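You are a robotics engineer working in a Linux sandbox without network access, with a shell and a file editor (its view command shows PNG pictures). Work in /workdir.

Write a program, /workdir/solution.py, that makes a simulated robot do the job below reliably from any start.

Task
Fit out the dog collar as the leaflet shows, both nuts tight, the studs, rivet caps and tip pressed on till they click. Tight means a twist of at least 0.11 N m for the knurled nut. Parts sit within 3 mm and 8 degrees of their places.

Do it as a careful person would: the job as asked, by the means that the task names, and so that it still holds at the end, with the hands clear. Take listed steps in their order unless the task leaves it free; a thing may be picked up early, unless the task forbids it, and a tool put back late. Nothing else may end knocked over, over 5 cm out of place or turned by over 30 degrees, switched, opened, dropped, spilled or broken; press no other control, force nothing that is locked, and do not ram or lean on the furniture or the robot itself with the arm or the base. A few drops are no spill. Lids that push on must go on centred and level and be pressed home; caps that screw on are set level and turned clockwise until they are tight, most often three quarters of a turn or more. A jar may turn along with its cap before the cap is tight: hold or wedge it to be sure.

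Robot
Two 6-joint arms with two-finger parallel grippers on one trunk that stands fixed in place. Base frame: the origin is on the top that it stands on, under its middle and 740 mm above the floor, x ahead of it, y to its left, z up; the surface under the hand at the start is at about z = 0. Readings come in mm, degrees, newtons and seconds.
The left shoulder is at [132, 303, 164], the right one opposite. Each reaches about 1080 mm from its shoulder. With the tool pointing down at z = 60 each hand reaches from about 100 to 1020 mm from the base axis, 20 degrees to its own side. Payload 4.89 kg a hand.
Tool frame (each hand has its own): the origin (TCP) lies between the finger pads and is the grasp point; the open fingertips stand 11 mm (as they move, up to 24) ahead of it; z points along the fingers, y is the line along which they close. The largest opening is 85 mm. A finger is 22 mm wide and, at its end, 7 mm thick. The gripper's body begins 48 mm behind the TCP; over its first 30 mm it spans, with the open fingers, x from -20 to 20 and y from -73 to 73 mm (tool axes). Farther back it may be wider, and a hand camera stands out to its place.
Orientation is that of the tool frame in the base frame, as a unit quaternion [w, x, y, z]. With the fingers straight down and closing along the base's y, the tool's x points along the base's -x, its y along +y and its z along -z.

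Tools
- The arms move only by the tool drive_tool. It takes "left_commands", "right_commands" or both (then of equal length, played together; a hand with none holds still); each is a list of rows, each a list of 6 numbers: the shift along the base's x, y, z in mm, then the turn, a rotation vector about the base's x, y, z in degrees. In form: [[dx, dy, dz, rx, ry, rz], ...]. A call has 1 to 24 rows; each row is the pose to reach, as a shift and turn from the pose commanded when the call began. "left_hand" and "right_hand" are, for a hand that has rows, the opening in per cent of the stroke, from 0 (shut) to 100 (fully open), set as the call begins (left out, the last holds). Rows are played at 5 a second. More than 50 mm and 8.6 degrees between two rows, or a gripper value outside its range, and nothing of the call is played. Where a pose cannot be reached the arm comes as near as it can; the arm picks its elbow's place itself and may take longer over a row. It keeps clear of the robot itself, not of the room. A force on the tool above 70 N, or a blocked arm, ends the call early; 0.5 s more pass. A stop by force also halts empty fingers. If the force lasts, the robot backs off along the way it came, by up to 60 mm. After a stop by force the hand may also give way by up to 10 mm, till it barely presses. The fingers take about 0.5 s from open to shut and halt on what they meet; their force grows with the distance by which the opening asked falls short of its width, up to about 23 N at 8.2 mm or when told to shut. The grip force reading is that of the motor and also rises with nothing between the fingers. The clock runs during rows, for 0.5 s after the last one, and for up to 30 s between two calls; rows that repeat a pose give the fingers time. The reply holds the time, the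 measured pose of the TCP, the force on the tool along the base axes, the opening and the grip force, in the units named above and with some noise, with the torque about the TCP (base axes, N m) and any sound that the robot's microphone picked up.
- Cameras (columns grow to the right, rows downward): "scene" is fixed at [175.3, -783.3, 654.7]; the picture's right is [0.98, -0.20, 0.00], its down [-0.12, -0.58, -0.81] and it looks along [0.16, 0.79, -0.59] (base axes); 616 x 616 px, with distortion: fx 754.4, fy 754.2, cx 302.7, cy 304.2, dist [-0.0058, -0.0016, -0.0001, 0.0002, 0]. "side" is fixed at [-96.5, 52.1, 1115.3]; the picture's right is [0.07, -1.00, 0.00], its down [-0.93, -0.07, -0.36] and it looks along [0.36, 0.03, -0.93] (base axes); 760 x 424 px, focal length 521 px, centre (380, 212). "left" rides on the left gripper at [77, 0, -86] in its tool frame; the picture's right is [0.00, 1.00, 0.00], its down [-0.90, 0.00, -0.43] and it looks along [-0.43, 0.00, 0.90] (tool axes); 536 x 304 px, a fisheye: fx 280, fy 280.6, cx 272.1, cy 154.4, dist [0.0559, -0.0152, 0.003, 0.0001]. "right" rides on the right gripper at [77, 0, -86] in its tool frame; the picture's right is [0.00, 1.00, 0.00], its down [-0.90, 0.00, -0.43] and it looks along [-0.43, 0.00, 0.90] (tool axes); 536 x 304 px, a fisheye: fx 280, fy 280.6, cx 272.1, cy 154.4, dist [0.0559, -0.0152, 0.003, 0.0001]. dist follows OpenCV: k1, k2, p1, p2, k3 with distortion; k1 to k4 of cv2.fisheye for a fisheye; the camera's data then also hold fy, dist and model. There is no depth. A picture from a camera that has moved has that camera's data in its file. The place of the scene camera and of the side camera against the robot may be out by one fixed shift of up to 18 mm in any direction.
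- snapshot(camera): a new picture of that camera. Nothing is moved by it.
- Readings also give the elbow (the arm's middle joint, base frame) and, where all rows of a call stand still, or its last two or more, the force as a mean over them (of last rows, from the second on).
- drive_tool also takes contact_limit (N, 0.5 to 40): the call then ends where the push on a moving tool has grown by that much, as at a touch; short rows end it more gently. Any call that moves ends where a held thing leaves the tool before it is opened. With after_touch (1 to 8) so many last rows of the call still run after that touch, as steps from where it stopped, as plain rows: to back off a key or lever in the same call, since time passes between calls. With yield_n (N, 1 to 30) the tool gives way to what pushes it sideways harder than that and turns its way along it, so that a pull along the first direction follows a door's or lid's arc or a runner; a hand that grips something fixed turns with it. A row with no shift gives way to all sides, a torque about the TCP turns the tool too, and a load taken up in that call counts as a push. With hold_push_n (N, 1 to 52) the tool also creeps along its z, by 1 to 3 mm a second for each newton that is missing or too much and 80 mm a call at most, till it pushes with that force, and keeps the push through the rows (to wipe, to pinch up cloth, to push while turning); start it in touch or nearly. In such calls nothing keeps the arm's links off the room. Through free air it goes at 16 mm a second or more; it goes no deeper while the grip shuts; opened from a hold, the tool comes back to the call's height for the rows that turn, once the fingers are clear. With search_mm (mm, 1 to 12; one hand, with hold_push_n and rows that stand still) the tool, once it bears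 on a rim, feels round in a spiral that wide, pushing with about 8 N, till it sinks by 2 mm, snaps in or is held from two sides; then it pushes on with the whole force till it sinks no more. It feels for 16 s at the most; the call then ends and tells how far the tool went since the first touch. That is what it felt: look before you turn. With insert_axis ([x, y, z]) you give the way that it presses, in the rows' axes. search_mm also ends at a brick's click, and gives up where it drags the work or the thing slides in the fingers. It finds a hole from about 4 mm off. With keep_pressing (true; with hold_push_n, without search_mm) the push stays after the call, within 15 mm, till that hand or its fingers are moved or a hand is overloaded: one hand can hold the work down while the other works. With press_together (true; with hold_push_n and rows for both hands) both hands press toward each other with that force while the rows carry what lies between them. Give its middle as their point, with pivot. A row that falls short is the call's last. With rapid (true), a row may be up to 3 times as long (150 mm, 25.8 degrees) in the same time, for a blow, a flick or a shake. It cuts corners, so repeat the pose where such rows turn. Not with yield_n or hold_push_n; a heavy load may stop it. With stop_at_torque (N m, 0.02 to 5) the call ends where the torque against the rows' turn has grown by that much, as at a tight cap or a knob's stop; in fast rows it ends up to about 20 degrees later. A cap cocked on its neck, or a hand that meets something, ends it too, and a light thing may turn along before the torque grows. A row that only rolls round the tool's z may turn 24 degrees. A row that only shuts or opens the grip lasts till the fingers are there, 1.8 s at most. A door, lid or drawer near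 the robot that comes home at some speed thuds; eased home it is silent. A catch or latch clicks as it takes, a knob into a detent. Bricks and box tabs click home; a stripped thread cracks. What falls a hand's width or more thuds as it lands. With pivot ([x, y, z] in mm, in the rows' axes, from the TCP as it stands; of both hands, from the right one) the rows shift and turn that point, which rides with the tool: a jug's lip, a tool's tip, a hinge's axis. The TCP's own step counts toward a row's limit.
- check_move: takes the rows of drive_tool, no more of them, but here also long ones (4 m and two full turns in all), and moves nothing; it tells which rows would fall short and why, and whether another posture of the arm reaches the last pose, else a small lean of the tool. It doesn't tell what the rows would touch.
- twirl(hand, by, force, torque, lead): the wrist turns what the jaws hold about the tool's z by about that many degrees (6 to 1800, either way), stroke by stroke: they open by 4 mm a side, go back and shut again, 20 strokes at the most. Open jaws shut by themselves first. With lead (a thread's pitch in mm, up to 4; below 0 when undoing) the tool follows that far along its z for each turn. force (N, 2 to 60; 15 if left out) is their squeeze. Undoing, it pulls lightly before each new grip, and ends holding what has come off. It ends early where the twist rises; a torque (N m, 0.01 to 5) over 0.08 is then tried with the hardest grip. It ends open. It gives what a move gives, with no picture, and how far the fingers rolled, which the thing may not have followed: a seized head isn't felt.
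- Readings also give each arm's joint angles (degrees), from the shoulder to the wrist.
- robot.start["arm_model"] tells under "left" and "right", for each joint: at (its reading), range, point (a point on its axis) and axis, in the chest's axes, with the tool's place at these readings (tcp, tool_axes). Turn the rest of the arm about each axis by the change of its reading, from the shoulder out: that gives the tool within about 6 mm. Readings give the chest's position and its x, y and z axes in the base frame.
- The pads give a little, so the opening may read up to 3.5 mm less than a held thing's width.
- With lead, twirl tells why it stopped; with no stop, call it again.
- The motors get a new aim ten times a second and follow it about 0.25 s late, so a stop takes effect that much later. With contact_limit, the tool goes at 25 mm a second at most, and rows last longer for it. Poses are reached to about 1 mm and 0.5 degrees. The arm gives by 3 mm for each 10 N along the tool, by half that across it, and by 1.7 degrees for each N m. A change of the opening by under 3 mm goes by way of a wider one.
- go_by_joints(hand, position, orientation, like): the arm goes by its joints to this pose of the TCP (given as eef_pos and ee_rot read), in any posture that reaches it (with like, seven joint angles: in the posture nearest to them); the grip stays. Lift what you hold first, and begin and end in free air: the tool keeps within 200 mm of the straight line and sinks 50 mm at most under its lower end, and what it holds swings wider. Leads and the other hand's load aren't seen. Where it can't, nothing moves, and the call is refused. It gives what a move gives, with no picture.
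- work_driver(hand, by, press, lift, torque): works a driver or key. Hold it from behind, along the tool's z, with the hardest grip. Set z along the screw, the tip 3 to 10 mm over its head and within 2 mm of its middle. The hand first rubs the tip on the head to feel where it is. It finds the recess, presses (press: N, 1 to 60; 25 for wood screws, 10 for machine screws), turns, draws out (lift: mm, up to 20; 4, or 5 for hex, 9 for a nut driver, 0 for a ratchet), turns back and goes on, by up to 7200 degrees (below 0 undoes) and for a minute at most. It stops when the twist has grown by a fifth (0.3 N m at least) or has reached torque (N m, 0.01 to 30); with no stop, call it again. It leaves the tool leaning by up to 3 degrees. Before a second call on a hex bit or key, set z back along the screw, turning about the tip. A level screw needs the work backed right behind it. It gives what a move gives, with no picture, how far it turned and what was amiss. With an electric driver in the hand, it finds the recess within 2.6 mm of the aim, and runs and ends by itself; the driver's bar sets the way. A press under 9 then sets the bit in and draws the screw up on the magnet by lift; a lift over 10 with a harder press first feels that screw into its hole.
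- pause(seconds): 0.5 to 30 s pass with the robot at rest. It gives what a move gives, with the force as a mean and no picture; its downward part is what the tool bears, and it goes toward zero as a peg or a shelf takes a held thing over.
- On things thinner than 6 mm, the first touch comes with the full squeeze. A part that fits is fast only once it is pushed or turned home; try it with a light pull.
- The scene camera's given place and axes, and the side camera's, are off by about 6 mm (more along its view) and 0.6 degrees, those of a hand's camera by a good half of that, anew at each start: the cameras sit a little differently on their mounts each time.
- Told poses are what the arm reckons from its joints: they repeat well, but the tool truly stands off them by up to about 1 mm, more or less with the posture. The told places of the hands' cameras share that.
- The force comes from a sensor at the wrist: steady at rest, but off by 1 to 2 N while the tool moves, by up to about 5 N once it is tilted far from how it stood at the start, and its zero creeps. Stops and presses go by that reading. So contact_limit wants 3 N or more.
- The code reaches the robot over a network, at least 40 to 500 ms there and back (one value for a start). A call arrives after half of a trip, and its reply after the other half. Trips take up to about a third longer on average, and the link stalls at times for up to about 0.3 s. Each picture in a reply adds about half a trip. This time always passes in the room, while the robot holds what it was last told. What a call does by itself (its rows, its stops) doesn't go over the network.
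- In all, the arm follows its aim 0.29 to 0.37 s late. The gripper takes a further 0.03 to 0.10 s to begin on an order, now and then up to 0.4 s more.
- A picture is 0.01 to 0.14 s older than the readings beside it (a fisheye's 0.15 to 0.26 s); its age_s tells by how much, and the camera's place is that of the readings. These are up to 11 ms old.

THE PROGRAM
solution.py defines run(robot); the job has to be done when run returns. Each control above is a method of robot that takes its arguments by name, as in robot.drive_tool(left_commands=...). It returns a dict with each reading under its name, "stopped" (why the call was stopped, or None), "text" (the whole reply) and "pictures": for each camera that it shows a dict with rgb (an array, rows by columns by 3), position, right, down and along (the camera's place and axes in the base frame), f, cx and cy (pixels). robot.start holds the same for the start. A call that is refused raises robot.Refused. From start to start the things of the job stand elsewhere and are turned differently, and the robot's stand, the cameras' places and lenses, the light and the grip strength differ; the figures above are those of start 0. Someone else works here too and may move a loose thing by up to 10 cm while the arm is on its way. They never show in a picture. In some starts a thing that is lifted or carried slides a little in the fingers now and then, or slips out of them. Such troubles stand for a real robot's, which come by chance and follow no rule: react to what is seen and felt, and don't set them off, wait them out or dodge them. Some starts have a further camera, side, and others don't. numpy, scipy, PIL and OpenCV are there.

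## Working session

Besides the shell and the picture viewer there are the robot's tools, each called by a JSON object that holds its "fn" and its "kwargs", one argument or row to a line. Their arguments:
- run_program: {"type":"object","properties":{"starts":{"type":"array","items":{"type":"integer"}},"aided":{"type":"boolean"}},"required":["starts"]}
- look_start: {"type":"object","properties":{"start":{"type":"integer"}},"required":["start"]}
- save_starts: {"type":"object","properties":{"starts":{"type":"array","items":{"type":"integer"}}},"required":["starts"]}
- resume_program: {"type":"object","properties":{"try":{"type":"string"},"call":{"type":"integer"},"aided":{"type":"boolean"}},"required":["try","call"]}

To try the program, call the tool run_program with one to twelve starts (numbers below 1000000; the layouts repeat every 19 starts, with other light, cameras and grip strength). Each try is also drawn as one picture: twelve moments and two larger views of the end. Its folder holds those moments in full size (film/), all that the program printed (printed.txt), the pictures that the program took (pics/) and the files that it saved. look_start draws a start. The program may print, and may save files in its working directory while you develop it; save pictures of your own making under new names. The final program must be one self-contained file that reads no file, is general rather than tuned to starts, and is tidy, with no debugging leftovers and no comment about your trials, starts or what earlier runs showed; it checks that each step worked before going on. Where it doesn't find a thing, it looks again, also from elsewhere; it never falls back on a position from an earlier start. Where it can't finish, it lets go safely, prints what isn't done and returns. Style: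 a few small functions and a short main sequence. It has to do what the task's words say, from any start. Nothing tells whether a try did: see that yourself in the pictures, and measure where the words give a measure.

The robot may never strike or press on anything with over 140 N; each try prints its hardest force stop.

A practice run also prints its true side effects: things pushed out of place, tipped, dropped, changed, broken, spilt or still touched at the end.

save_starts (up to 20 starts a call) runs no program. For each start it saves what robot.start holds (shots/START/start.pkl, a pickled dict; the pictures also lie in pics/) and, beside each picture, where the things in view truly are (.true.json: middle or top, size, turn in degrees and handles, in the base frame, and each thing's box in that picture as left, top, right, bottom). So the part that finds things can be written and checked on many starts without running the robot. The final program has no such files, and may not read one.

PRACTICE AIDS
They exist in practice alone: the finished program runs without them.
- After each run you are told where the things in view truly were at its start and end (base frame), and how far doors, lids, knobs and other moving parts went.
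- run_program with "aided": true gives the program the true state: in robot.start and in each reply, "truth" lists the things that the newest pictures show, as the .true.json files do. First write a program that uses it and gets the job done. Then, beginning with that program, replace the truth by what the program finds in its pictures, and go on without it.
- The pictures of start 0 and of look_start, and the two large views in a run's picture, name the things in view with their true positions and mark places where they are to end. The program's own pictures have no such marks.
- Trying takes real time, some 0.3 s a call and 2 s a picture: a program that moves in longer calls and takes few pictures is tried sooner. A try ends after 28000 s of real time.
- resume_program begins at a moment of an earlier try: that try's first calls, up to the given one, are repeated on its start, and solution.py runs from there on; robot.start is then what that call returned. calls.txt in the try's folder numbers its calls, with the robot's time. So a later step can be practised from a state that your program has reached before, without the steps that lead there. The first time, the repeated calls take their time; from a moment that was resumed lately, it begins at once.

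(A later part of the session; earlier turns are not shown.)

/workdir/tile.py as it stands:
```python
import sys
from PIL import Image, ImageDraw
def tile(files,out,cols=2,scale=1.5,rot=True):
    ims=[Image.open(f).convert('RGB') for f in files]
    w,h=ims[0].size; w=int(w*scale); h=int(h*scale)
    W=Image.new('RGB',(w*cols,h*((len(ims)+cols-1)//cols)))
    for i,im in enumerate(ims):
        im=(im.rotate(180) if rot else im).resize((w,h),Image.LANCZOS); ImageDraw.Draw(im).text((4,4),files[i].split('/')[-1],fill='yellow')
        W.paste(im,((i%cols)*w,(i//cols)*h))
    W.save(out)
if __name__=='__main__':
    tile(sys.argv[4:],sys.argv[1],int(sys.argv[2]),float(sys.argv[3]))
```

View /workdir/v/a.png

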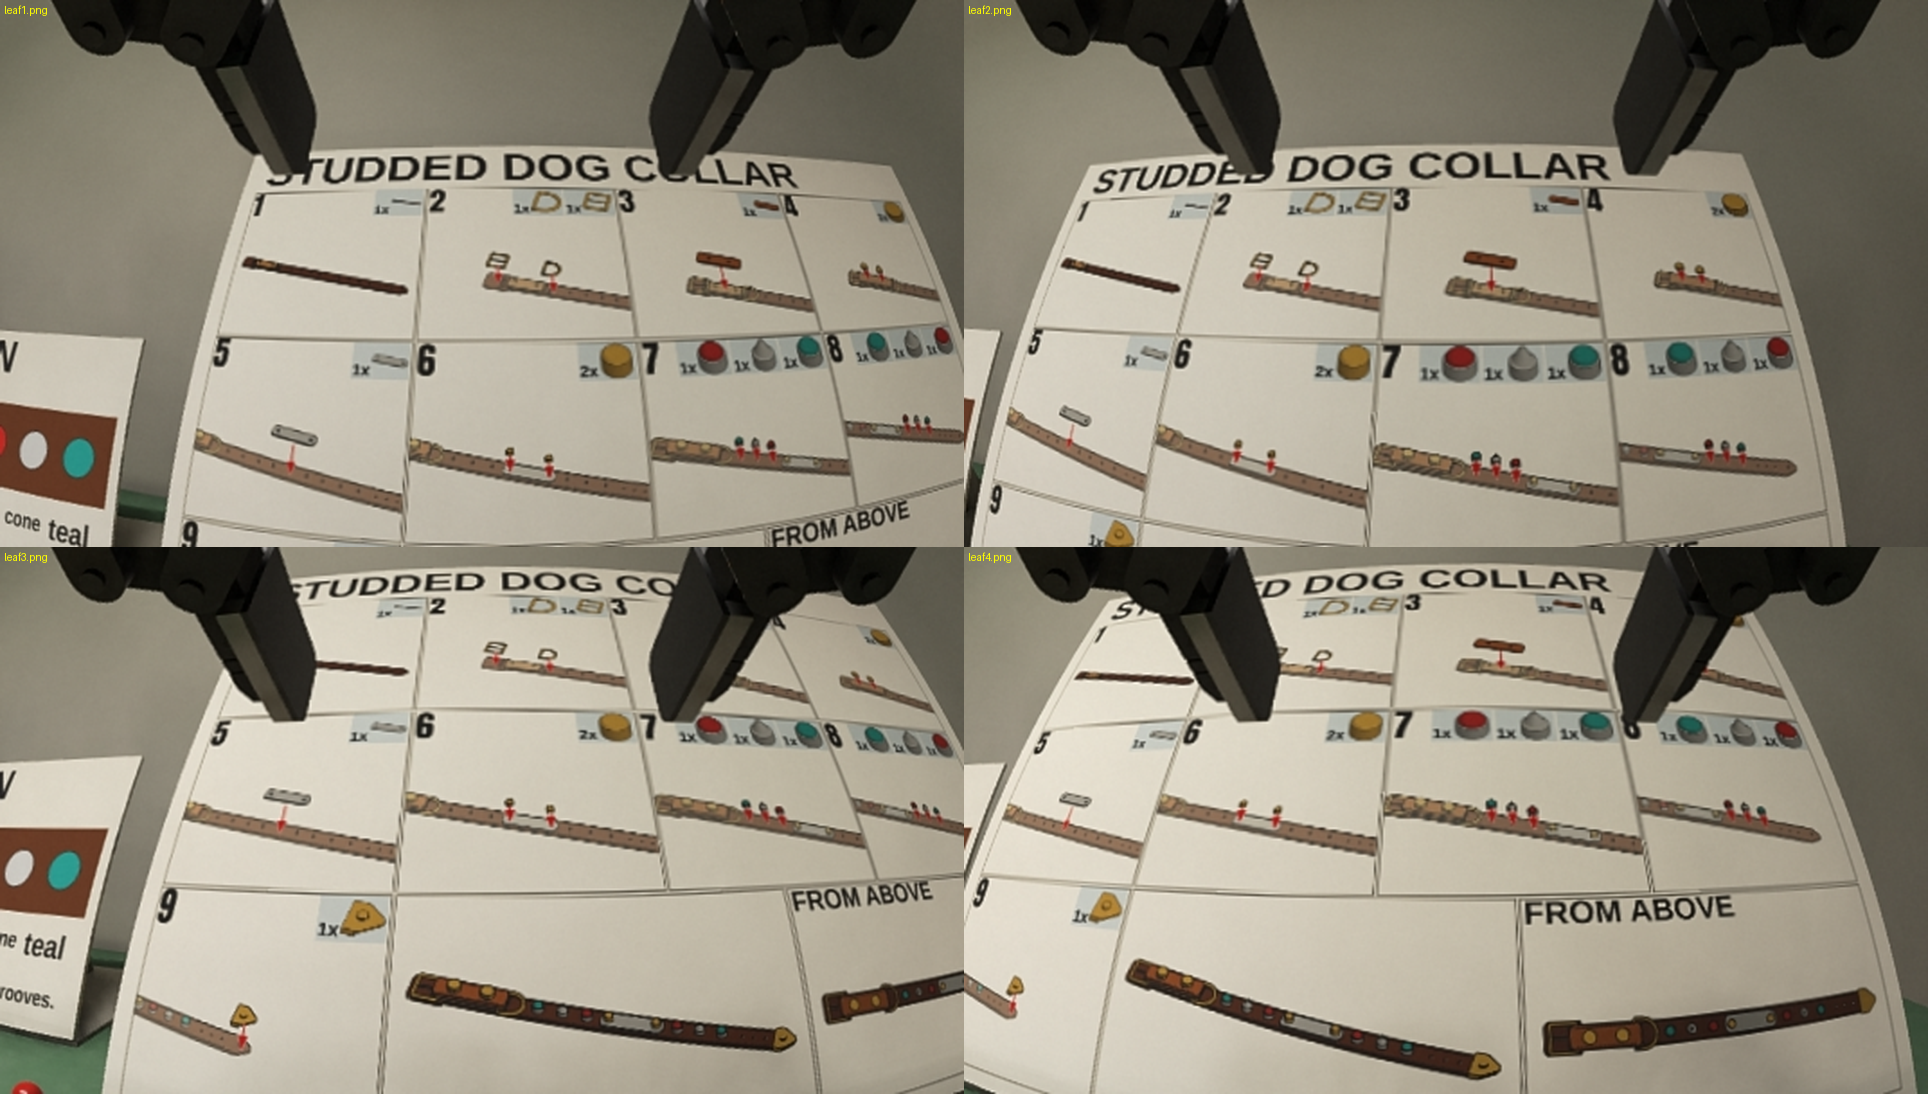

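View /workdir/v/b.png

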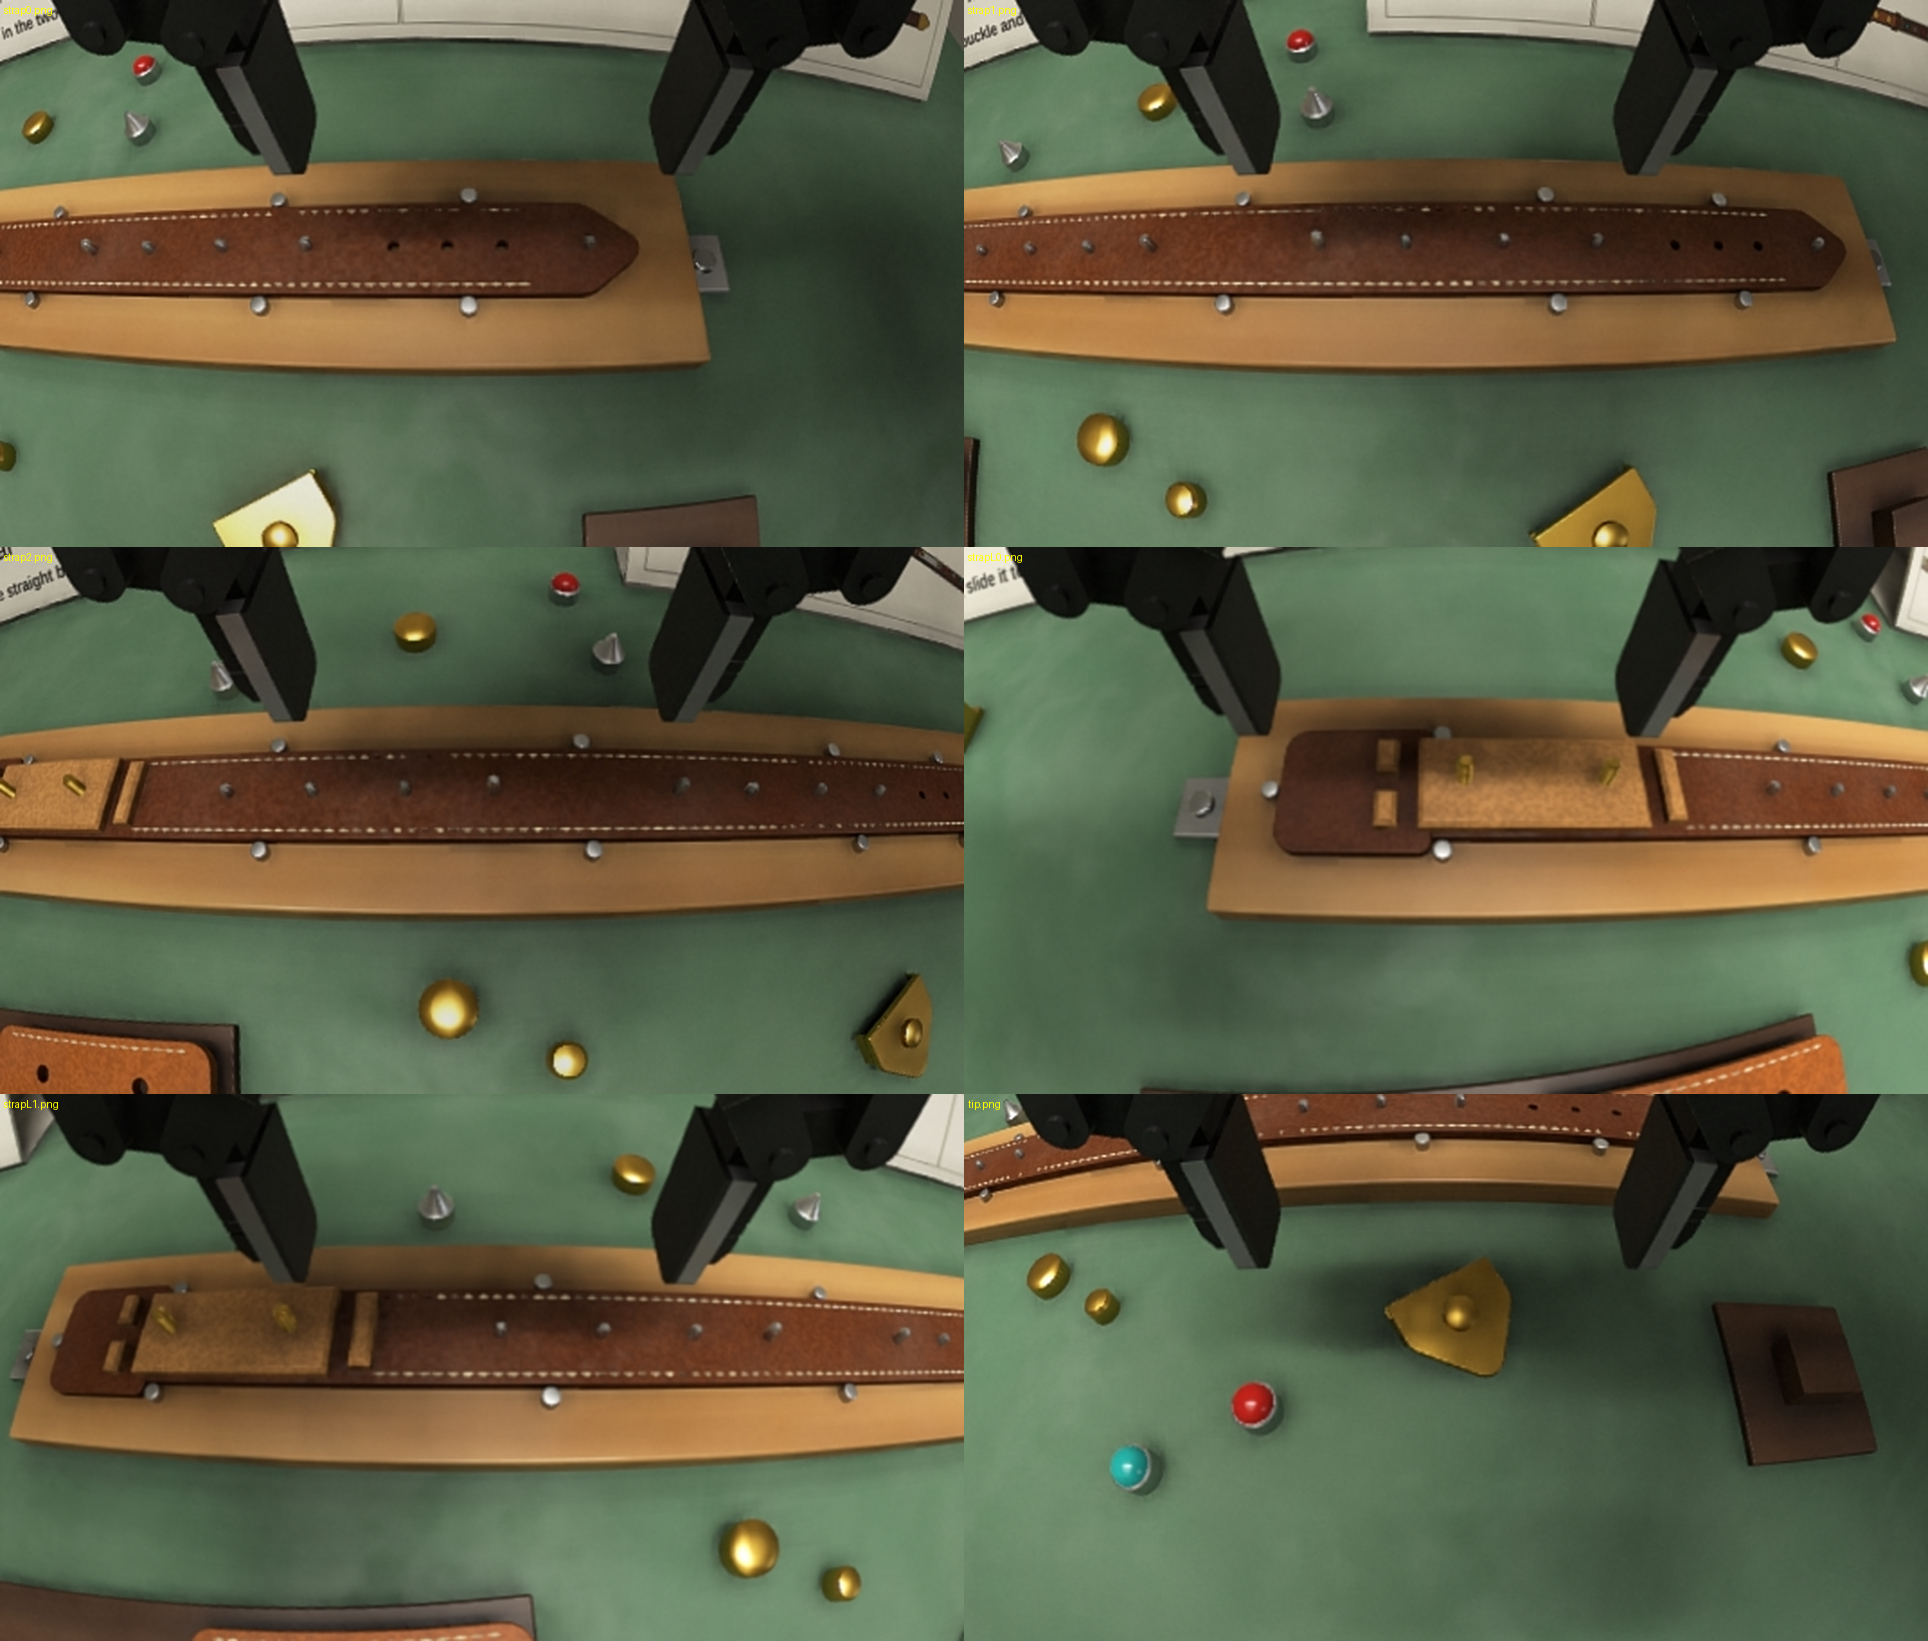

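View /workdir/v/c.png

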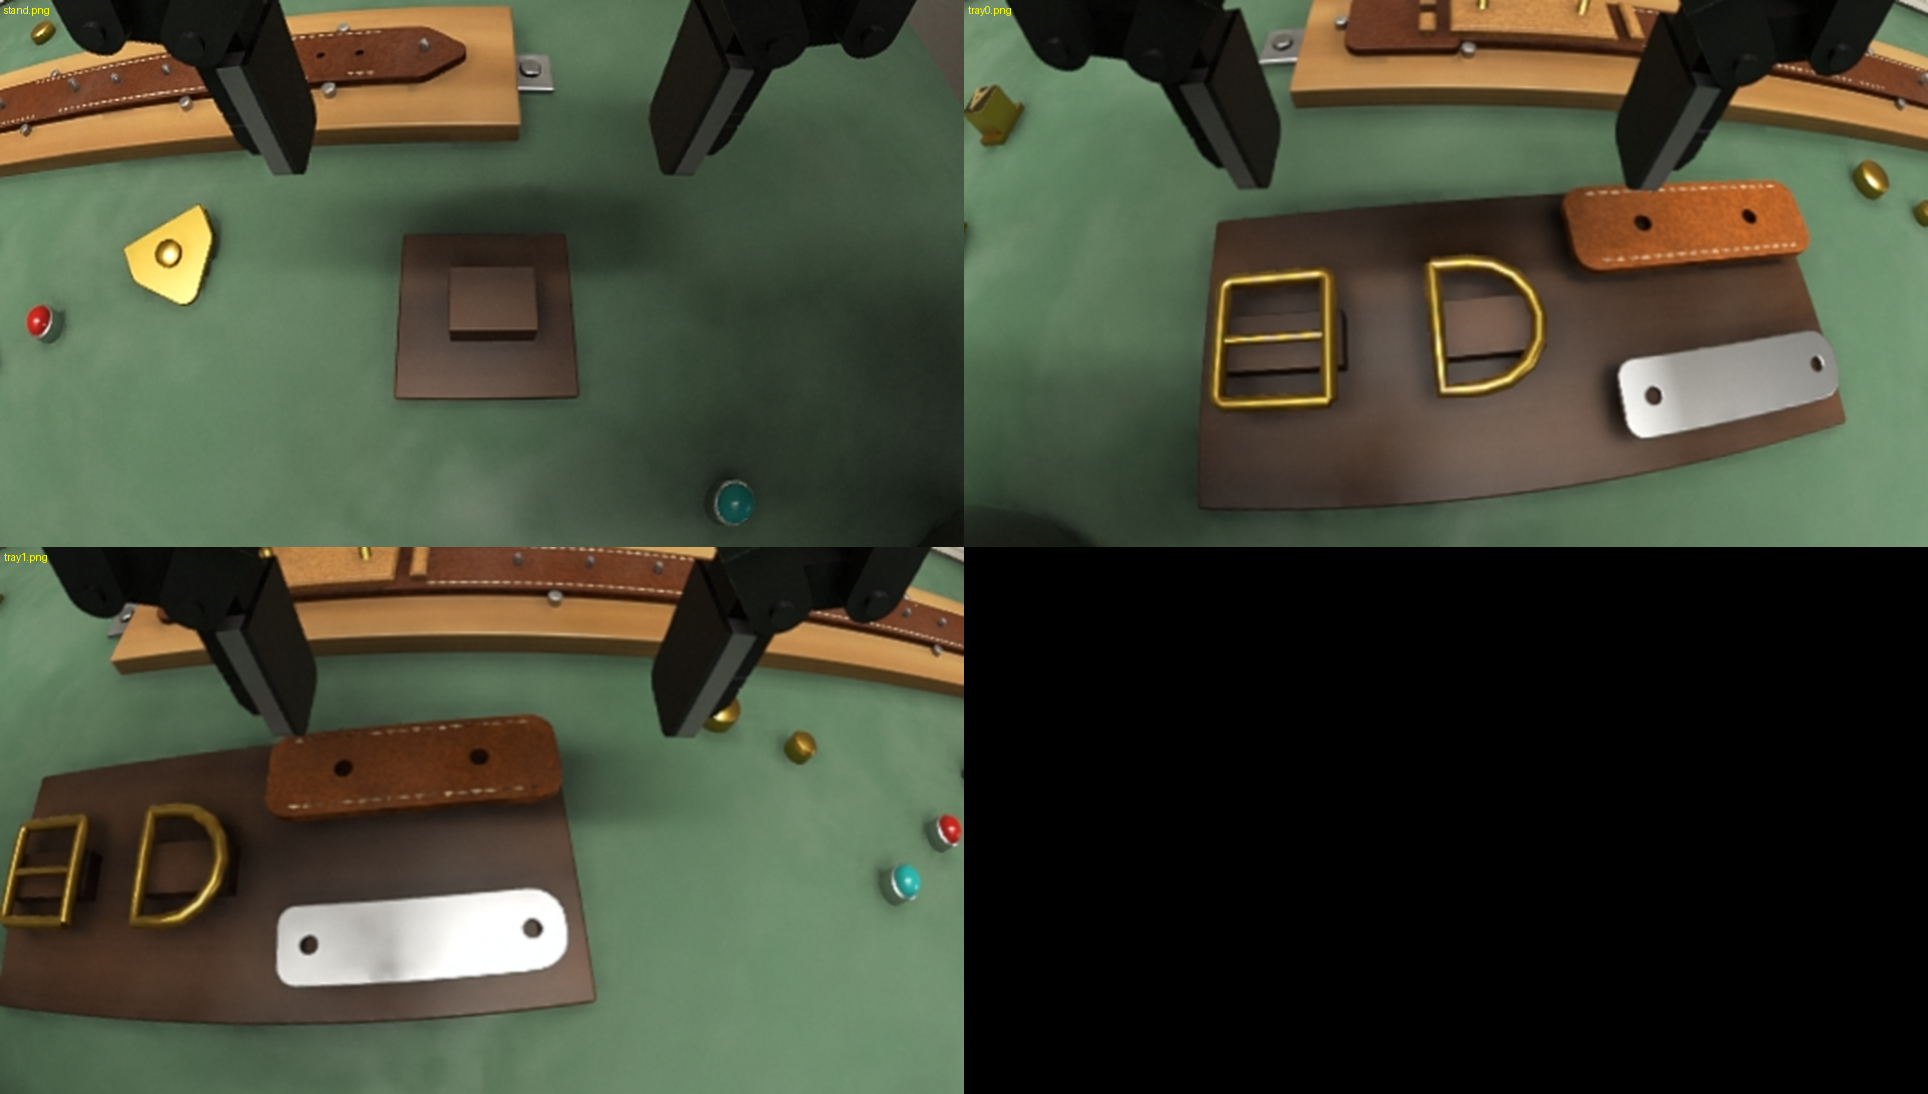

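```bash
cd /workdir; python3 - <<'E'
import pickle,glob
r=pickle.load(open('/workdir/runs/002_start0/tip.pkl','rb'))
print({k:(v if k not in('pictures','truth') else '..') for k,v in r.items()})
print({k:v for k,v in r['pictures']['right'].items() if k!='rgb'})
print([t for t in r['truth']][:3], len(r['truth']))
import json
seen={}
for f in glob.glob('/workdir/shots/*/pics/*.true.json'):
    for t in json.load(open(f))['things']:
        seen.setdefault(t['name'],[]).append((int(f.split('/')[3]),t))
for k,v in seen.items():
    print(k,len(v),{a:b for a,b in v[0][1].items() if a!='box'})
for n in ['collar strap','tip rest','leaflet','pattern card']:
  if n in seen: print(n,sorted(set((s,tuple(t['centre']),t['yaw']) for s,t in seen[n])))
E
cat > base.py <<'E'
import numpy as np, cv2, pickle, time
from scipy.spatial.transform import Rotation as Rot
from PIL import Image

def q2R(q): return Rot.from_quat([q[1],q[2],q[3],q[0]]).as_matrix()
def R2q(R): q=Rot.from_matrix(R).as_quat(); return [float(q[3]),float(q[0]),float(q[1]),float(q[2])]
DOWN=np.diag([-1.,1,-1])
def pose(yaw=0,pitch=0):
    return Rot.from_euler('z',yaw,degrees=True).as_matrix()@Rot.from_euler('y',pitch,degrees=True).as_matrix()@DOWN
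class Arm:
    def __init__(s,robot,side):
        s.r=robot; s.side=side; s.take(robot.start)
    def take(s,r):
        s.last=r; s.p=np.array(r[s.side+'_eef_pos'],float); s.R=q2R(r[s.side+'_ee_rot']); return r
    def rows(s,p,R,step=40,hold=0,rstep=8):
        rv=Rot.from_matrix(R@s.R.T).as_rotvec(degrees=True); d=p-s.p
        n=int(max(1,np.ceil(np.linalg.norm(d)/step),np.ceil(np.linalg.norm(rv)/rstep)))
        return [list(map(float,np.r_[d,rv]*min(1,(i+1)/n))) for i in range(n+hold)]
    def drive(s,rows,hand=None,**kw):
        a={s.side+'_commands':[list(map(float,r)) for r in rows]}
        if hand is not None: a[s.side+'_hand']=float(hand)
        return s.take(s.r.drive_tool(**a,**kw))
    def move(s,p=None,R=None,step=40,hand=None,hold=0,**kw):
        p=s.p if p is None else np.array(p,float); R=s.R if R is None else R
        for _ in range(4):
            rows=s.rows(p,R,step,hold)
            r=s.drive(rows[:24],hand,**kw)
            if len(rows)<=24 or r['stopped']: break
        if r['stopped']: print('STOP',r['stopped'])
        return r
    def check(s,p,R):
        return s.r.check_move(**{s.side+'_commands':s.rows(np.array(p,float),R,200,0,40)})
    def snap(s,name):
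        r=s.r.snapshot(camera=s.side); pic=r['pictures'][s.side]
        r=dict(r); r['reading']={k:v for k,v in s.last.items() if k!='truth'}
        pickle.dump(r,open(name+'.pkl','wb')); Image.fromarray(pic['rgb']).save(name+'.png')
        return pic
    def brief(s,tag=''):
        r=s.last; k=s.side
        extra=[l for l in r['text'].split('\n') if not l.startswith(('clock','left_','right_','chest','left joints','right joints'))]
        print(tag,r['clock'],r[k+'_eef_pos'],r[k+'_ee_rot'],'F',r[k+'_force'],'M',r[k+'_moment'],'w',r[k+'_width'],r[k+'_grasp_force'],'|',' / '.join(extra))
E
cat > explore2.py <<'E'
def run(robot):
    R=Arm(robot,'right'); L=Arm(robot,'left')
    R.move([350,-100,200],pose(0))
    for p in ([171,-514,25],[195,-432,25],[171,-360,25],[161,-303,25],[53,77,25],[13,-117,25],[201,323,35],[185,363,35]):
        for yaw in (0,90):
            r=R.check(p,pose(yaw)); print(p,yaw,r['text'])
    print(r)
    k=0
    def shot(A,p,yaw,pitch=0,hand=None):
        nonlocal k
        A.move(p,pose(yaw,pitch),hand=hand,hold=2); A.brief(str(k)); A.snap(f's{k:02d}'); k+=1
    for yaw in (0,90,-90):
        shot(R,[345,-170,70],yaw)
    shot(R,[345,-190,50],0)
    shot(R,[345,-190,40],0,-35)
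    shot(R,[345,-60,50],0)
    shot(R,[345,-60,40],0,-35)
    shot(R,[345,-60,130],0,20)
    shot(R,[345,60,130],0,20)
    shot(R,[345,60,50],0)
    shot(R,[345,60,80],90)
    shot(R,[345,60,80],-90)
    R.move([248,-104,70],pose(0))
    for yaw in (-60,30,120):
        shot(R,[248,-104,35],yaw)
        shot(R,[248,-104,35],yaw,-40)
        R.move([248,-104,70],pose(yaw))
    R.move([350,-300,200],pose(0))
    L.move([380,300,250])
    shot(L,[345,240,60],0)
    shot(L,[345,240,50],0,-35)
    shot(L,[345,240,100],0,25)
    shot(L,[345,240,70],90)
    shot(L,[345,240,70],-90)
    for h in (100,70,40,20,0):
        shot(L,[420,300,70],0,hand=h)
E
cat base.py explore2.py > solution.py
```

```text
{'stopped': None, 'text': 'taken', 'taken': '', 'truth': '..', 'pictures': '..'}
{'position': array([171.2, -98.3, 145.3]), 'right': array([0.0032, 1.    , 0.0025]), 'down': array([ 0.9024, -0.004 ,  0.4309]), 'along': array([ 4.309e-01,  9.000e-04, -9.024e-01]), 'f': 280.0, 'cx': 272.1, 'cy': 154.4, 'fy': 280.6, 'dist': array([ 0.0559, -0.0152,  0.003 ,  0.0001]), 'model': 'fisheye', 'age_s': 0.185}
[{'name': 'buckle', 'centre': [201.0, 323.0, 16.0], 'size': [39.0, 44.0, 5.0], 'yaw': -85.0, 'tilt': 0, 'foot_top_z': [13.0, 18.0]}, {'name': 'lead ring', 'centre': [206.0, 259.0, 16.0], 'size': [35.0, 44.0, 5.0], 'yaw': -85.0, 'tilt': 0, 'foot_top_z': [13.0, 18.0]}, {'name': 'cover tab', 'centre': [241.0, 184.0, 16.0], 'size': [96.0, 31.0, 5.0], 'yaw': -85.0, 'tilt': 0, 'foot_top_z': [13.0, 18.0]}] 16
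buckle 76 {'name': 'buckle', 'centre': [275.0, 302.0, 16.0], 'size': [39.0, 44.0, 5.0], 'yaw': -90.0, 'tilt': 0, 'foot_top_z': [13.0, 18.0]}
lead ring 76 {'name': 'lead ring', 'centre': [275.0, 238.0, 16.0], 'size': [35.0, 44.0, 5.0], 'yaw': -90.0, 'tilt': 0, 'foot_top_z': [13.0, 18.0]}
cover tab 76 {'name': 'cover tab', 'centre': [303.0, 160.0, 16.0], 'size': [96.0, 31.0, 5.0], 'yaw': -90.0, 'tilt': 0, 'foot_top_z': [13.0, 18.0]}
name plate 76 {'name': 'name plate', 'centre': [247.0, 160.0, 15.0], 'size': [84.0, 24.0, 3.0], 'yaw': -90.0, 'tilt': 0, 'foot_top_z': [13.0, 16.0]}
knurled nut 152 {'name': 'knurled nut', 'centre': [472.0, 63.0, 5.0], 'size': [18.0, 18.0, 10.0], 'yaw': -121.0, 'tilt': 0, 'foot_top_z': [0.0, 11.0]}
rivet cap 152 {'name': 'rivet cap', 'centre': [112.0, -34.0, 5.0], 'size': [12.0, 12.0, 10.0], 'yaw': -141.0, 'tilt': 0, 'foot_top_z': [0.0, 10.0]}
stone stud 304 {'name': 'stone stud', 'centre': [273.0, -139.0, 7.0], 'size': [15.0, 15.0, 13.0], 'yaw': 95.0, 'tilt': 0, 'foot_top_z': [0.0, 13.0]}
cone stud 152 {'name': 'cone stud', 'centre': [340.0, -336.0, 9.0], 'size': [14.0, 14.0, 18.0], 'yaw': 19.0, 'tilt': 0, 'foot_top_z': [0.0, 18.0]}
strap tip 76 {'name': 'strap tip', 'centre': [174.0, -238.0, 5.0], 'size': [35.0, 38.0, 12.0], 'yaw': 64.0, 'tilt': 11, 'foot_top_z': [-4.0, 14.0]}
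leaflet 44 {'name': 'leaflet', 'centre': [581.0, -283.0, 133.0], 'size': [420.0, 193.0, 265.0], 'yaw': -83.0, 'tilt': 0, 'foot_top_z': [0.0, 265.0]}
letter n type 4 {'name': 'letter n type', 'centre': [340.0, 510.0, 13.0], 'size': [19.0, 26.0, 26.0], 'yaw': -94.0, 'tilt': 0, 'foot_top_z': [0.0, 26.0]}
pattern card 24 {'name': 'pattern card', 'centre': [506.0, 193.0, 76.0], 'size': [360.0, 128.0, 153.0], 'yaw': -88.0, 'tilt': 0, 'foot_top_z': [0.0, 153.0]}
collar strap 4 {'name': 'collar strap', 'centre': [345.0, 48.0, 22.0], 'size': [532.0, 44.0, 21.0], 'yaw': -90.0, 'tilt': 0, 'foot_top_z': [12.0, 33.0]}
collar strap [(0, (345.0, 48.0, 22.0), -90.0)]
leaflet [(1, (533.0, -274.0, 133.0), -89.0), (2, (567.0, -381.0, 133.0), -89.0), (3, (581.0, -283.0, 133.0), -83.0), (4, (615.0, -460.0, 133.0), -90.0), (7, (596.0, -462.0, 133.0), -89.0), (10, (602.0, -353.0, 133.0), -95.0), (12, (618.0, -333.0, 133.0), -87.0), (14, (535.0, -313.0, 133.0), -95.0), (15, (582.0, -478.0, 133.0), -90.0), (16, (623.0, -309.0, 133.0), -92.0), (18, (518.0, -184.0, 133.0), -90.0)]
pattern card [(5, (506.0, 193.0, 76.0), -88.0), (6, (646.0, -139.0, 76.0), -93.0), (9, (594.0, 620.0, 76.0), -90.0), (11, (594.0, 570.0, 76.0), -90.0), (13, (494.0, 620.0, 76.0), -90.0), (17, (610.0, 62.0, 76.0), -86.0)]
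```

{"fn": "run_program", "kwargs": {
  "starts": [0],
  "aided": true
}}

```text
start 0: the program ran to its end; ended at 112 s after 82 calls; force stops 0; side effects: none; picture: runs/003_start0/film.png
truly, at the start (base frame, mm): buckle middle [201.0, 323.0, 16.0], turned -85.0 degrees; lead ring middle [206.0, 259.0, 16.0], turned -85.0 degrees; cover tab middle [241.0, 184.0, 16.0], turned -85.0 degrees; name plate middle [186.0, 179.0, 15.0], turned -85.0 degrees; knurled nut middle [276.0, 66.0, 5.0], turned 92.0 degrees; rivet cap middle [260.0, 30.0, 5.0], turned 140.0 degrees; knurled nut middle [432.0, 84.0, 5.0], turned 30.0 degrees; rivet cap middle [53.0, 77.0, 5.0], turned -59.0 degrees; stone stud middle [200.0, -2.0, 7.0], turned 117.0 degrees; cone stud middle [407.0, 168.0, 9.0], turned -3.0 degrees; stone stud middle [221.0, -41.0, 7.0], turned 162.0 degrees; stone stud middle [461.0, 14.0, 7.0], turned 129.0 degrees; cone stud middle [418.0, 0.0, 9.0], turned 152.0 degrees; stone stud middle [161.0, -303.0, 7.0], turned -46.0 degrees; strap tip middle [248.0, -104.0, 5.0], turned -149.0 degrees; collar strap middle [345.0, 48.0, 22.0], turned -90.0 degrees
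truly, at the end (base frame, mm): lead ring middle [206.0, 259.0, 16.0], turned -85.0 degrees; cover tab middle [241.0, 184.0, 16.0], turned -85.0 degrees; name plate middle [186.0, 179.0, 15.0], turned -85.0 degrees; knurled nut middle [276.0, 66.0, 5.0], turned 92.0 degrees; rivet cap middle [260.0, 30.0, 5.0], turned 140.0 degrees; knurled nut middle [432.0, 84.0, 5.0], turned 30.0 degrees; rivet cap middle [53.0, 77.0, 5.0], turned -59.0 degrees; stone stud middle [200.0, -2.0, 7.0], turned 117.0 degrees; cone stud middle [407.0, 168.0, 9.0], turned -3.0 degrees; stone stud middle [221.0, -41.0, 7.0], turned 162.0 degrees; stone stud middle [461.0, 14.0, 7.0], turned 129.0 degrees; cone stud middle [418.0, 0.0, 9.0], turned 152.0 degrees; stone stud middle [161.0, -303.0, 7.0], turned -46.0 degrees; strap tip middle [248.0, -104.0, 5.0], turned -149.0 degrees; pattern card middle [567.0, 225.0, 76.0], turned -85.0 degrees; letter n type middle [390.0, 510.0, 13.0], turned -94.0 degrees
54, 0.003] F [-0.1, 0.0, -0.5] M [0.01, -0.01, 0.01] w 85.2 0.0 | right hand out of reach, approached as far as the arm can: row 1 (row 1: joint 6 at its end (1 is at the shoulder); short by 19.0 mm and 8.0 degrees)
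13 51.9 [339.7, 60.8, 79.6] [0.007, 0.935, 0.353, 0.001] F [0.0, 0.1, -0.3] M [-0.01, 0.01, 0.01] w 85.2 0.0 | right hand out of reach, approached as far as the arm can: row 1 (row 1: joint 6 at its end (1 is at the shoulder); short by 17.0 mm and 8.0 degrees)
14 55.1 [337.5, 61.6, 78.6] [0.009, 0.934, 0.358, 0.005] F [-0.4, 0.1, -0.5] M [0.01, -0.04, 0.01] w 85.2 0.0 | right hand out of reach, approached as far as the arm can: row 1 (row 1: joint 6 at its end (1 is at the shoulder); short by 9.0 mm and 8.0 degrees)
15 57.0 [336.5, 60.9, 78.8] [0.013, 0.934, 0.358, 0.003] F [-0.1, 0.1, 0.1] M [-0.03, -0.01, 0.0] w 85.2 0.1 | right hand out of reach, approached as far as the arm can: row 1 (row 1: joint 6 at its end (1 is at the shoulder); short by 8.0 mm and 7.0 degrees)
16 63.0 [246.9, -103.2, 35.0] [0.003, 0.867, -0.499, -0.001] F [-0.2, 0.4, 0.0] M [-0.05, -0.02, 0.02] w 85.2 0.1 | 
17 66.3 [248.5, -104.9, 35.1] [-0.17, 0.814, -0.471, -0.293] F [0.4, -0.4, 1.8] M [-0.1, -0.09, -0.02] w 85.2 0.1 | 
18 78.5 [345.4, 240.2, 60.2] [0.0, 0.002, 1.0, -0.003] F [0.0, 0.4, -0.1] M [-0.06, 0.0, -0.01] w 85.2 0.1 | 
19 81.0 [345.7, 239.9, 53.4] [0.205, -0.002, 0.979, -0.001] F [0.3, 0.3, 0.1] M [-0.07, 0.03, -0.03] w 85.2 0.1 | left hand out of reach, approached as far as the arm can: row 4 (row 4: the arm would meet the robot's body; short by 1.0 mm and 4.0 degrees)
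20 84.6 [345.0, 240.2, 100.0] [-0.216, 0.002, 0.976, 0.0] F [-0.4, 0.2, 0.0] M [0.02, -0.05, 0.01] w 85.2 0.0 | 
21 89.2 [344.3, 239.7, 70.0] [0.0, -0.707, 0.707, -0.001] F [-0.2, 0.1, 0.3] M [-0.01, -0.02, 0.01] w 85.2 0.1 | 
22 97.3 [345.1, 240.1, 70.5] [0.001, 0.708, 0.707, -0.003] F [-0.4, -0.1, -0.3] M [0.0, -0.06, 0.01] w 85.2 0.1 | 
23 101.9 [420.2, 300.7, 70.2] [-0.003, 0.001, 1.0, 0.0] F [-0.3, 0.4, -0.4] M [-0.04, -0.04, 0.0] w 85.2 0.1 | 
24 104.2 [419.5, 299.4, 70.0] [0.002, 0.002, 1.0, 0.004] F [-0.2, 0.1, 0.5] M [0.01, -0.02, 0.0] w 59.2 0.0 | 
25 106.5 [419.8, 300.6, 70.0] [0.001, -0.003, 1.0, -0.001] F [-0.1, -0.1, 0.4] M [0.01, 0.0, 0.0] w 34.4 0.1 | 
26 109.0 [421.0, 299.3, 70.0] [-0.003, 0.002, 1.0, 0.0] F [-0.3, 0.4, 0.0] M [-0.07, -0.03, 0.01] w 17.2 0.0 | 
27 111.2 [419.3, 300.5, 69.6] [0.001, 0.002, 1.0, -0.001] F [0.1, 0.4, -0.3] M [-0.04, 0.04, 0.01] w 0.0 17.0 |
```

```bash
cd /workdir; d=$(ls -d runs/* | tail -1); echo $d; cut -c1-420 $d/printed.txt
```

```text
runs/003_start0
[171, -514, 25] 0 right hand would fall short: row 2, 3 (row 2: the arm would meet the robot's body; short by 63.0 mm and 0.0 degrees; no clear posture reaches the last pose from here; it does with the tool turned by [0.0, 30.0, 0.0] degrees about the base axes)
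[171, -514, 25] 90 right hand would fall short: row 2, 3 (row 2: the arm would meet the robot's body; short by 51.0 mm and 10.0 degrees; no clear posture reaches the last pose from here; it does with the tool turned by [0.0, 30.0, 0.0] degrees about the base axes)
[195, -432, 25] 0 right hand would fall short: row 2, 3 (row 2: the arm would meet the robot's body; short by 16.0 mm and 0.0 degrees; no clear posture reaches the last pose from here; it does with the tool turned by [0.0, 30.0, 0.0] degrees about the base axes)
[195, -432, 25] 90 right hand would fall short: row 3 (row 3: the arm would meet the robot's body; short by 133.0 mm and 30.0 degrees; no clear posture reaches the last pose from here)
[171, -360, 25] 0 right hand would fall short: row 2 (row 2: the arm would meet the robot's body; short by 120.0 mm and 0.0 degrees; no clear posture reaches the last pose from here)
[171, -360, 25] 90 right hand would fall short: row 3 (row 3: the arm would meet the robot's body; short by 98.0 mm and 25.0 degrees; no clear posture reaches the last pose from here)
[161, -303, 25] 0 right hand would fall short: row 2 (row 2: the arm would meet the robot's body; short by 86.0 mm and 0.0 degrees; no clear posture reaches the last pose from here; it does with the tool turned by [-30.0, 0.0, 0.0] degrees about the base axes)
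[161, -303, 25] 90 right hand would fall short: row 3 (row 3: the arm would meet the robot's body; short by 71.0 mm and 19.0 degrees; no clear posture reaches the last pose from here; it does with the tool turned by [-30.0, 0.0, 0.0] degrees about the base axes)
[53, 77, 25] 0 right hand would fall short: row 2 (row 2: the arm would meet the robot's body; short by 8.0 mm and 0.0 degrees; no clear posture reaches the last pose from here)
[53, 77, 25] 90 every row is in reach
[13, -117, 25] 0 every row is in reach
[13, -117, 25] 90 every row is in reach
[201, 323, 35] 0 right hand would fall short: row 3 (row 3: the arm would meet the other arm; short by 134.0 mm and 0.0 degrees; no clear posture reaches the last pose from here)
[201, 323, 35] 90 right hand would fall short: row 3 (row 3: the arm would meet the other arm; short by 139.0 mm and 27.0 degrees; no clear posture reaches the last pose from here)
[185, 363, 35] 0 right hand would fall short: row 2, 3 (row 2: the arm would meet the other arm; short by 8.0 mm and 0.0 degrees; no clear posture reaches the last pose from here)
[185, 363, 35] 90 right hand would fall short: row 2, 3 (row 2: the arm would meet the other arm; short by 15.0 mm and 3.0 degrees; no clear posture reaches the last pose from here)
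{'stopped': None, 'text': 'right hand would fall short: row 2, 3 (row 2: the arm would meet the other arm; short by 15.0 mm and 3.0 degrees; no clear posture reaches the last pose from here)', 'right hand would fall short': 'row 2, 3 (row 2: the arm would meet the other arm; short by 15.0 mm and 3.0 degrees; no clear posture reaches the last pose from here)', 'truth': [{'name': 'buckle', 'centre': [201.0, 323.0, 16.0
0 11.3 [345.0, -170.2, 69.8] [0.0, 0.0, 1.0, 0.0] F [-0.4, 0.0, -0.1] M [0.02, -0.04, 0.01] w 85.2 0.1 | 
1 15.8 [345.2, -170.1, 70.7] [-0.001, 0.708, -0.706, 0.002] F [0.0, -0.1, -0.3] M [0.01, 0.02, 0.02] w 85.2 0.1 | 
2 21.5 [344.3, -167.5, 70.3] [0.005, 0.989, 0.145, 0.002] F [0.2, -0.1, -0.5] M [0.01, 0.02, 0.01] w 85.2 0.0 | right hand out of reach, approached as far as the arm can: row 1 (row 1: joint 6 at its end (1 is at the shoulder); short by 1.0 mm and 7.0 degrees)
3 23.4 [344.4, -166.5, 70.2] [0.004, 0.989, 0.145, 0.002] F [-0.1, -0.1, -0.5] M [0.02, 0.0, 0.01] w 85.2 0.0 | right hand out of reach, approached as far as the arm can: row 1 (row 1: joint 6 at its end (1 is at the shoulder); short by 2.0 mm and 8.0 degrees)
4 25.4 [343.7, -166.4, 69.1] [0.004, 0.989, 0.149, 0.002] F [-0.1, -0.1, -0.5] M [0.02, -0.02, 0.01] w 85.2 0.2 | right hand out of reach, approached as far as the arm can: row 1 (row 1: joint 6 at its end (1 is at the shoulder); short by 2.0 mm and 7.0 degrees)
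5 27.3 [343.8, -165.4, 69.2] [0.004, 0.989, 0.149, 0.002] F [-0.4, -0.2, -0.4] M [0.04, -0.05, 0.01] w 85.2 0.1 | right hand out of reach, approached as far as the arm can: row 1 (row 1: joint 6 at its end (1 is at the shoulder); short by 4.0 mm and 7.0 degrees)
6 29.4 [343.2, -163.1, 69.1] [0.01, 0.988, 0.154, 0.005] F [0.0, -0.2, -0.2] M [0.04, 0.02, 0.01] w 85.2 0.0 | right hand out of reach, approached as far as the arm can: row 1 (row 1: joint 6 at its end (1 is at the shoulder); short by 3.0 mm and 7.0 degrees)
7 31.3 [342.5, -161.6, 69.0] [0.014, 0.987, 0.158, 0.004] F [-0.2, -0.4, -0.1] M [0.08, -0.02, 0.03] w 85.2 0.0 | right hand out of reach, approached as far as the arm can: row 1 (row 1: joint 6 at its end (1 is at the shoulder); short by 5.0 mm and 8.0 degrees)
8 33.3 [342.8, -160.7, 70.3] [0.014, 0.987, 0.158, 0.004] F [-0.1, -0.1, -0.3] M [0.02, -0.02, 0.03] w 85.2 0.1 | right hand out of reach, approached as far as the arm can: row 1 (row 1: joint 6 at its end (1 is at the shoulder); short by 10.0 mm and 7.0 degrees)
9 35.2 [341.9, -159.5, 69.9] [0.014, 0.987, 0.162, 0.004] F [-0.3, -0.1, -0.5] M [0.03, -0.05, 0.03] w 85.2 0.1 | right hand out of reach, approached as far as the arm can: row 1 (row 1: joint 6 at its end (1 is at the shoulder); short by 9.0 mm and 7.0 degrees)
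10 40.2 [345.4, 60.5, 79.9] [0.0, 0.708, -0.706, 0.0] F [-0.1, -0.4, -0.6] M [0.07, -0.02, 0.01] w 85.2 0.0 | 
11 46.8 [344.1, 62.1, 79.9] [0.001, 0.937, 0.349, 0.0] F [-0.1, 0.1, -0.3] M [0.0, -0.01, 0.02] w 85.2 0.1 | right hand out of reach, approached as far as the arm can: row 1 (row 1: joint 6 at its end (1 is at the shoulder); short by 1.0 mm and 7.0 degrees)
12 50.0 [340.7, 61.7, 79.7] [0.003, 0.935, 0.354, 0.003] F [-0.1, 0.0, -0.5] M [0.01, -0.01, 0.01] w 85.2 0.0 | right hand out of reach, approached as far as the arm can: row 1 (row 1: joint 6 at its end (1 is at the shoulder); short by 19.0 mm and 8.0 degrees)
13 51.9 [339.7, 60.8, 79.6] [0.007, 0.935, 0.353, 0.001] F [0.0, 0.1, -0.3] M [-0.01, 0.01, 0.01] w 85.2 0.0 | right hand out of reach, approached as far as the arm can: row 1 (row 1: joint 6 at its end (1 is at the shoulder); short by 17.0 mm and 8.0 degrees)
14 55.1 [337.5, 61.6, 78.6] [0.009, 0.934, 0.358, 0.005] F [-0.4, 0.1, -0.5] M [0.01, -0.04, 0.01] w 85.2 0.0 | right hand out of reach, approached as far as the arm can: row 1 (row 1: joint 6 at its end (1 is at the shoulder); short by 9.0 mm and 8.0 degrees)
15 57.0 [336.5, 60.9, 78.8] [0.013, 0.934, 0.358, 0.003] F [-0.1, 0.1, 0.1] M [-0.03, -0.01, 0.0] w 85.2 0.1 | right hand out of reach, approached as far as the arm can: row 1 (row 1: joint 6 at its end (1 is at the shoulder); short by 8.0 mm and 7.0 degrees)
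16 63.0 [246.9, -103.2, 35.0] [0.003, 0.867, -0.499, -0.001] F [-0.2, 0.4, 0.0] M [-0.05, -0.02, 0.02] w 85.2 0.1 | 
17 66.3 [248.5, -104.9, 35.1] [-0.17, 0.814, -0.471, -0.293] F [0.4, -0.4, 1.8] M [-0.1, -0.09, -0.02] w 85.2 0.1 | 
18 78.5 [345.4, 240.2, 60.2] [0.0, 0.002, 1.0, -0.003] F [0.0, 0.4, -0.1] M [-0.06, 0.0, -0.01] w 85.2 0.1 | 
19 81.0 [345.7, 239.9, 53.4] [0.205, -0.002, 0.979, -0.001] F [0.3, 0.3, 0.1] M [-0.07, 0.03, -0.03] w 85.2 0.1 | left hand out of reach, approached as far as the arm can: row 4 (row 4: the arm would meet the robot's body; short by 1.0 mm and 4.0 degrees)
20 84.6 [345.0, 240.2, 100.0] [-0.216, 0.002, 0.976, 0.0] F [-0.4, 0.2, 0.0] M [0.02, -0.05, 0.01] w 85.2 0.0 | 
21 89.2 [344.3, 239.7, 70.0] [0.0, -0.707, 0.707, -0.001] F [-0.2, 0.1, 0.3] M [-0.01, -0.02, 0.01] w 85.2 0.1 | 
22 97.3 [345.1, 240.1, 70.5] [0.001, 0.708, 0.707, -0.003] F [-0.4, -0.1, -0.3] M [0.0, -0.06, 0.01] w 85.2 0.1 | 
23 101.9 [420.2, 300.7, 70.2] [-0.003, 0.001, 1.0, 0.0] F [-0.3, 0.4, -0.4] M [-0.04, -0.04, 0.0] w 85.2 0.1 | 
24 104.2 [419.5, 299.4, 70.0] [0.002, 0.002, 1.0, 0.004] F [-0.2, 0.1, 0.5] M [0.01, -0.02, 0.0] w 59.2 0.0 | 
25 106.5 [419.8, 300.6, 70.0] [0.001, -0.003, 1.0, -0.001] F [-0.1, -0.1, 0.4] M [0.01, 0.0, 0.0] w 34.4 0.1 | 
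26 109.0 [421.0, 299.3, 70.0] [-0.003, 0.002, 1.0, 0.0] F [-0.3, 0.4, 0.0] M [-0.07, -0.03, 0.01] w 17.2 0.0 | 
27 111.2 [419.3, 300.5, 69.6] [0.001, 0.002, 1.0, -0.001] F [0.1, 0.4, -0.3] M [-0.04, 0.04, 0.01] w 0.0 17.0 | 
```

```bash
cd /workdir
cat > cam.py <<'E'
import numpy as np, cv2, pickle
from scipy.spatial.transform import Rotation as Rot
def ortho_R(M):
    u,_,vt=np.linalg.svd(M); return u@vt
class Cam:
    def __init__(s,pic,corr=None):
        s.rgb=pic['rgb']; s.C=np.array(pic['position'],float)
        s.R=ortho_R(np.array([pic['right'],pic['down'],pic['along']]).T)
        if corr is not None:
            s.C=s.C+s.R@corr[:3]; s.R=s.R@Rot.from_rotvec(corr[3:6],degrees=True).as_matrix()
        s.f=np.array([pic['f'],pic.get('fy',pic['f'])]); s.c=np.array([pic['cx'],pic['cy']]); s.k=np.array(pic['dist'][:4])
    def project(s,P):
        q=(np.asarray(P,float)-s.C)@s.R
        r=np.maximum(np.hypot(q[...,0],q[...,1]),1e-9); t=np.arctan2(r,q[...,2]); t2=t*t; k=s.k
        td=t*(1+t2*(k[0]+t2*(k[1]+t2*(k[2]+t2*k[3]))))
        return q[...,:2]*(td/r)[...,None]*s.f+s.c
    def ray(s,uv):
        m=(np.asarray(uv,float)-s.c)/s.f; td=np.maximum(np.linalg.norm(m,axis=-1),1e-9); t=td.copy(); k=s.k
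        for _ in range(8):
            t2=t*t; t=td/(1+t2*(k[0]+t2*(k[1]+t2*(k[2]+t2*k[3]))))
        d=np.concatenate([m*(np.sin(t)/td)[...,None],np.cos(t)[...,None]],-1)
        return d@s.R.T
    def at_z(s,uv,z):
        d=s.ray(uv); return s.C+d*((z-s.C[2])/d[...,2])[...,None]
    def plan(s,c,z,w,h,res):
        # picture: right = -y, up = +x
        u,v=np.meshgrid((np.arange(int(w/res))+.5)*res-w/2,(np.arange(int(h/res))+.5)*res-h/2)
        P=np.stack([c[0]-v,c[1]-u,np.full_like(u,z)],-1); m=s.project(P).astype(np.float32)
        return cv2.remap(s.rgb,m[...,0],m[...,1],cv2.INTER_CUBIC)
def load(f,corr=None):
    r=pickle.load(open(f,'rb')); c=Cam(list(r['pictures'].values())[0],corr); c.r=r; return c
def grid(im,c,w,h,res,step=10):
    im=im.copy()
    for y in np.arange(np.ceil((c[1]-w/2)/step)*step,c[1]+w/2,step):
        u=int(round((c[1]-y+w/2)/res-.5)); cv2.line(im,(u,0),(u,8),(255,255,255),1); cv2.putText(im,str(int(y)),(u-12,20),0,.35,(255,255,0))
    for x in np.arange(np.ceil((c[0]-h/2)/step)*step,c[0]+h/2,step):
        v=int(round((c[0]-x+h/2)/res-.5)); cv2.line(im,(0,v),(8,v),(255,255,255),1); cv2.putText(im,str(int(x)),(10,v+4),0,.35,(255,255,0))
    return im
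def save(f,im): cv2.imwrite(f,np.ascontiguousarray(im[...,::-1]))
E
d=runs/003_start0; python3 tile.py v/a.png 2 1.8 $d/s16.png $d/s17.png $d/s19.png $d/s20.png $d/s21.png $d/s26.png
```

```text
(no output)
```

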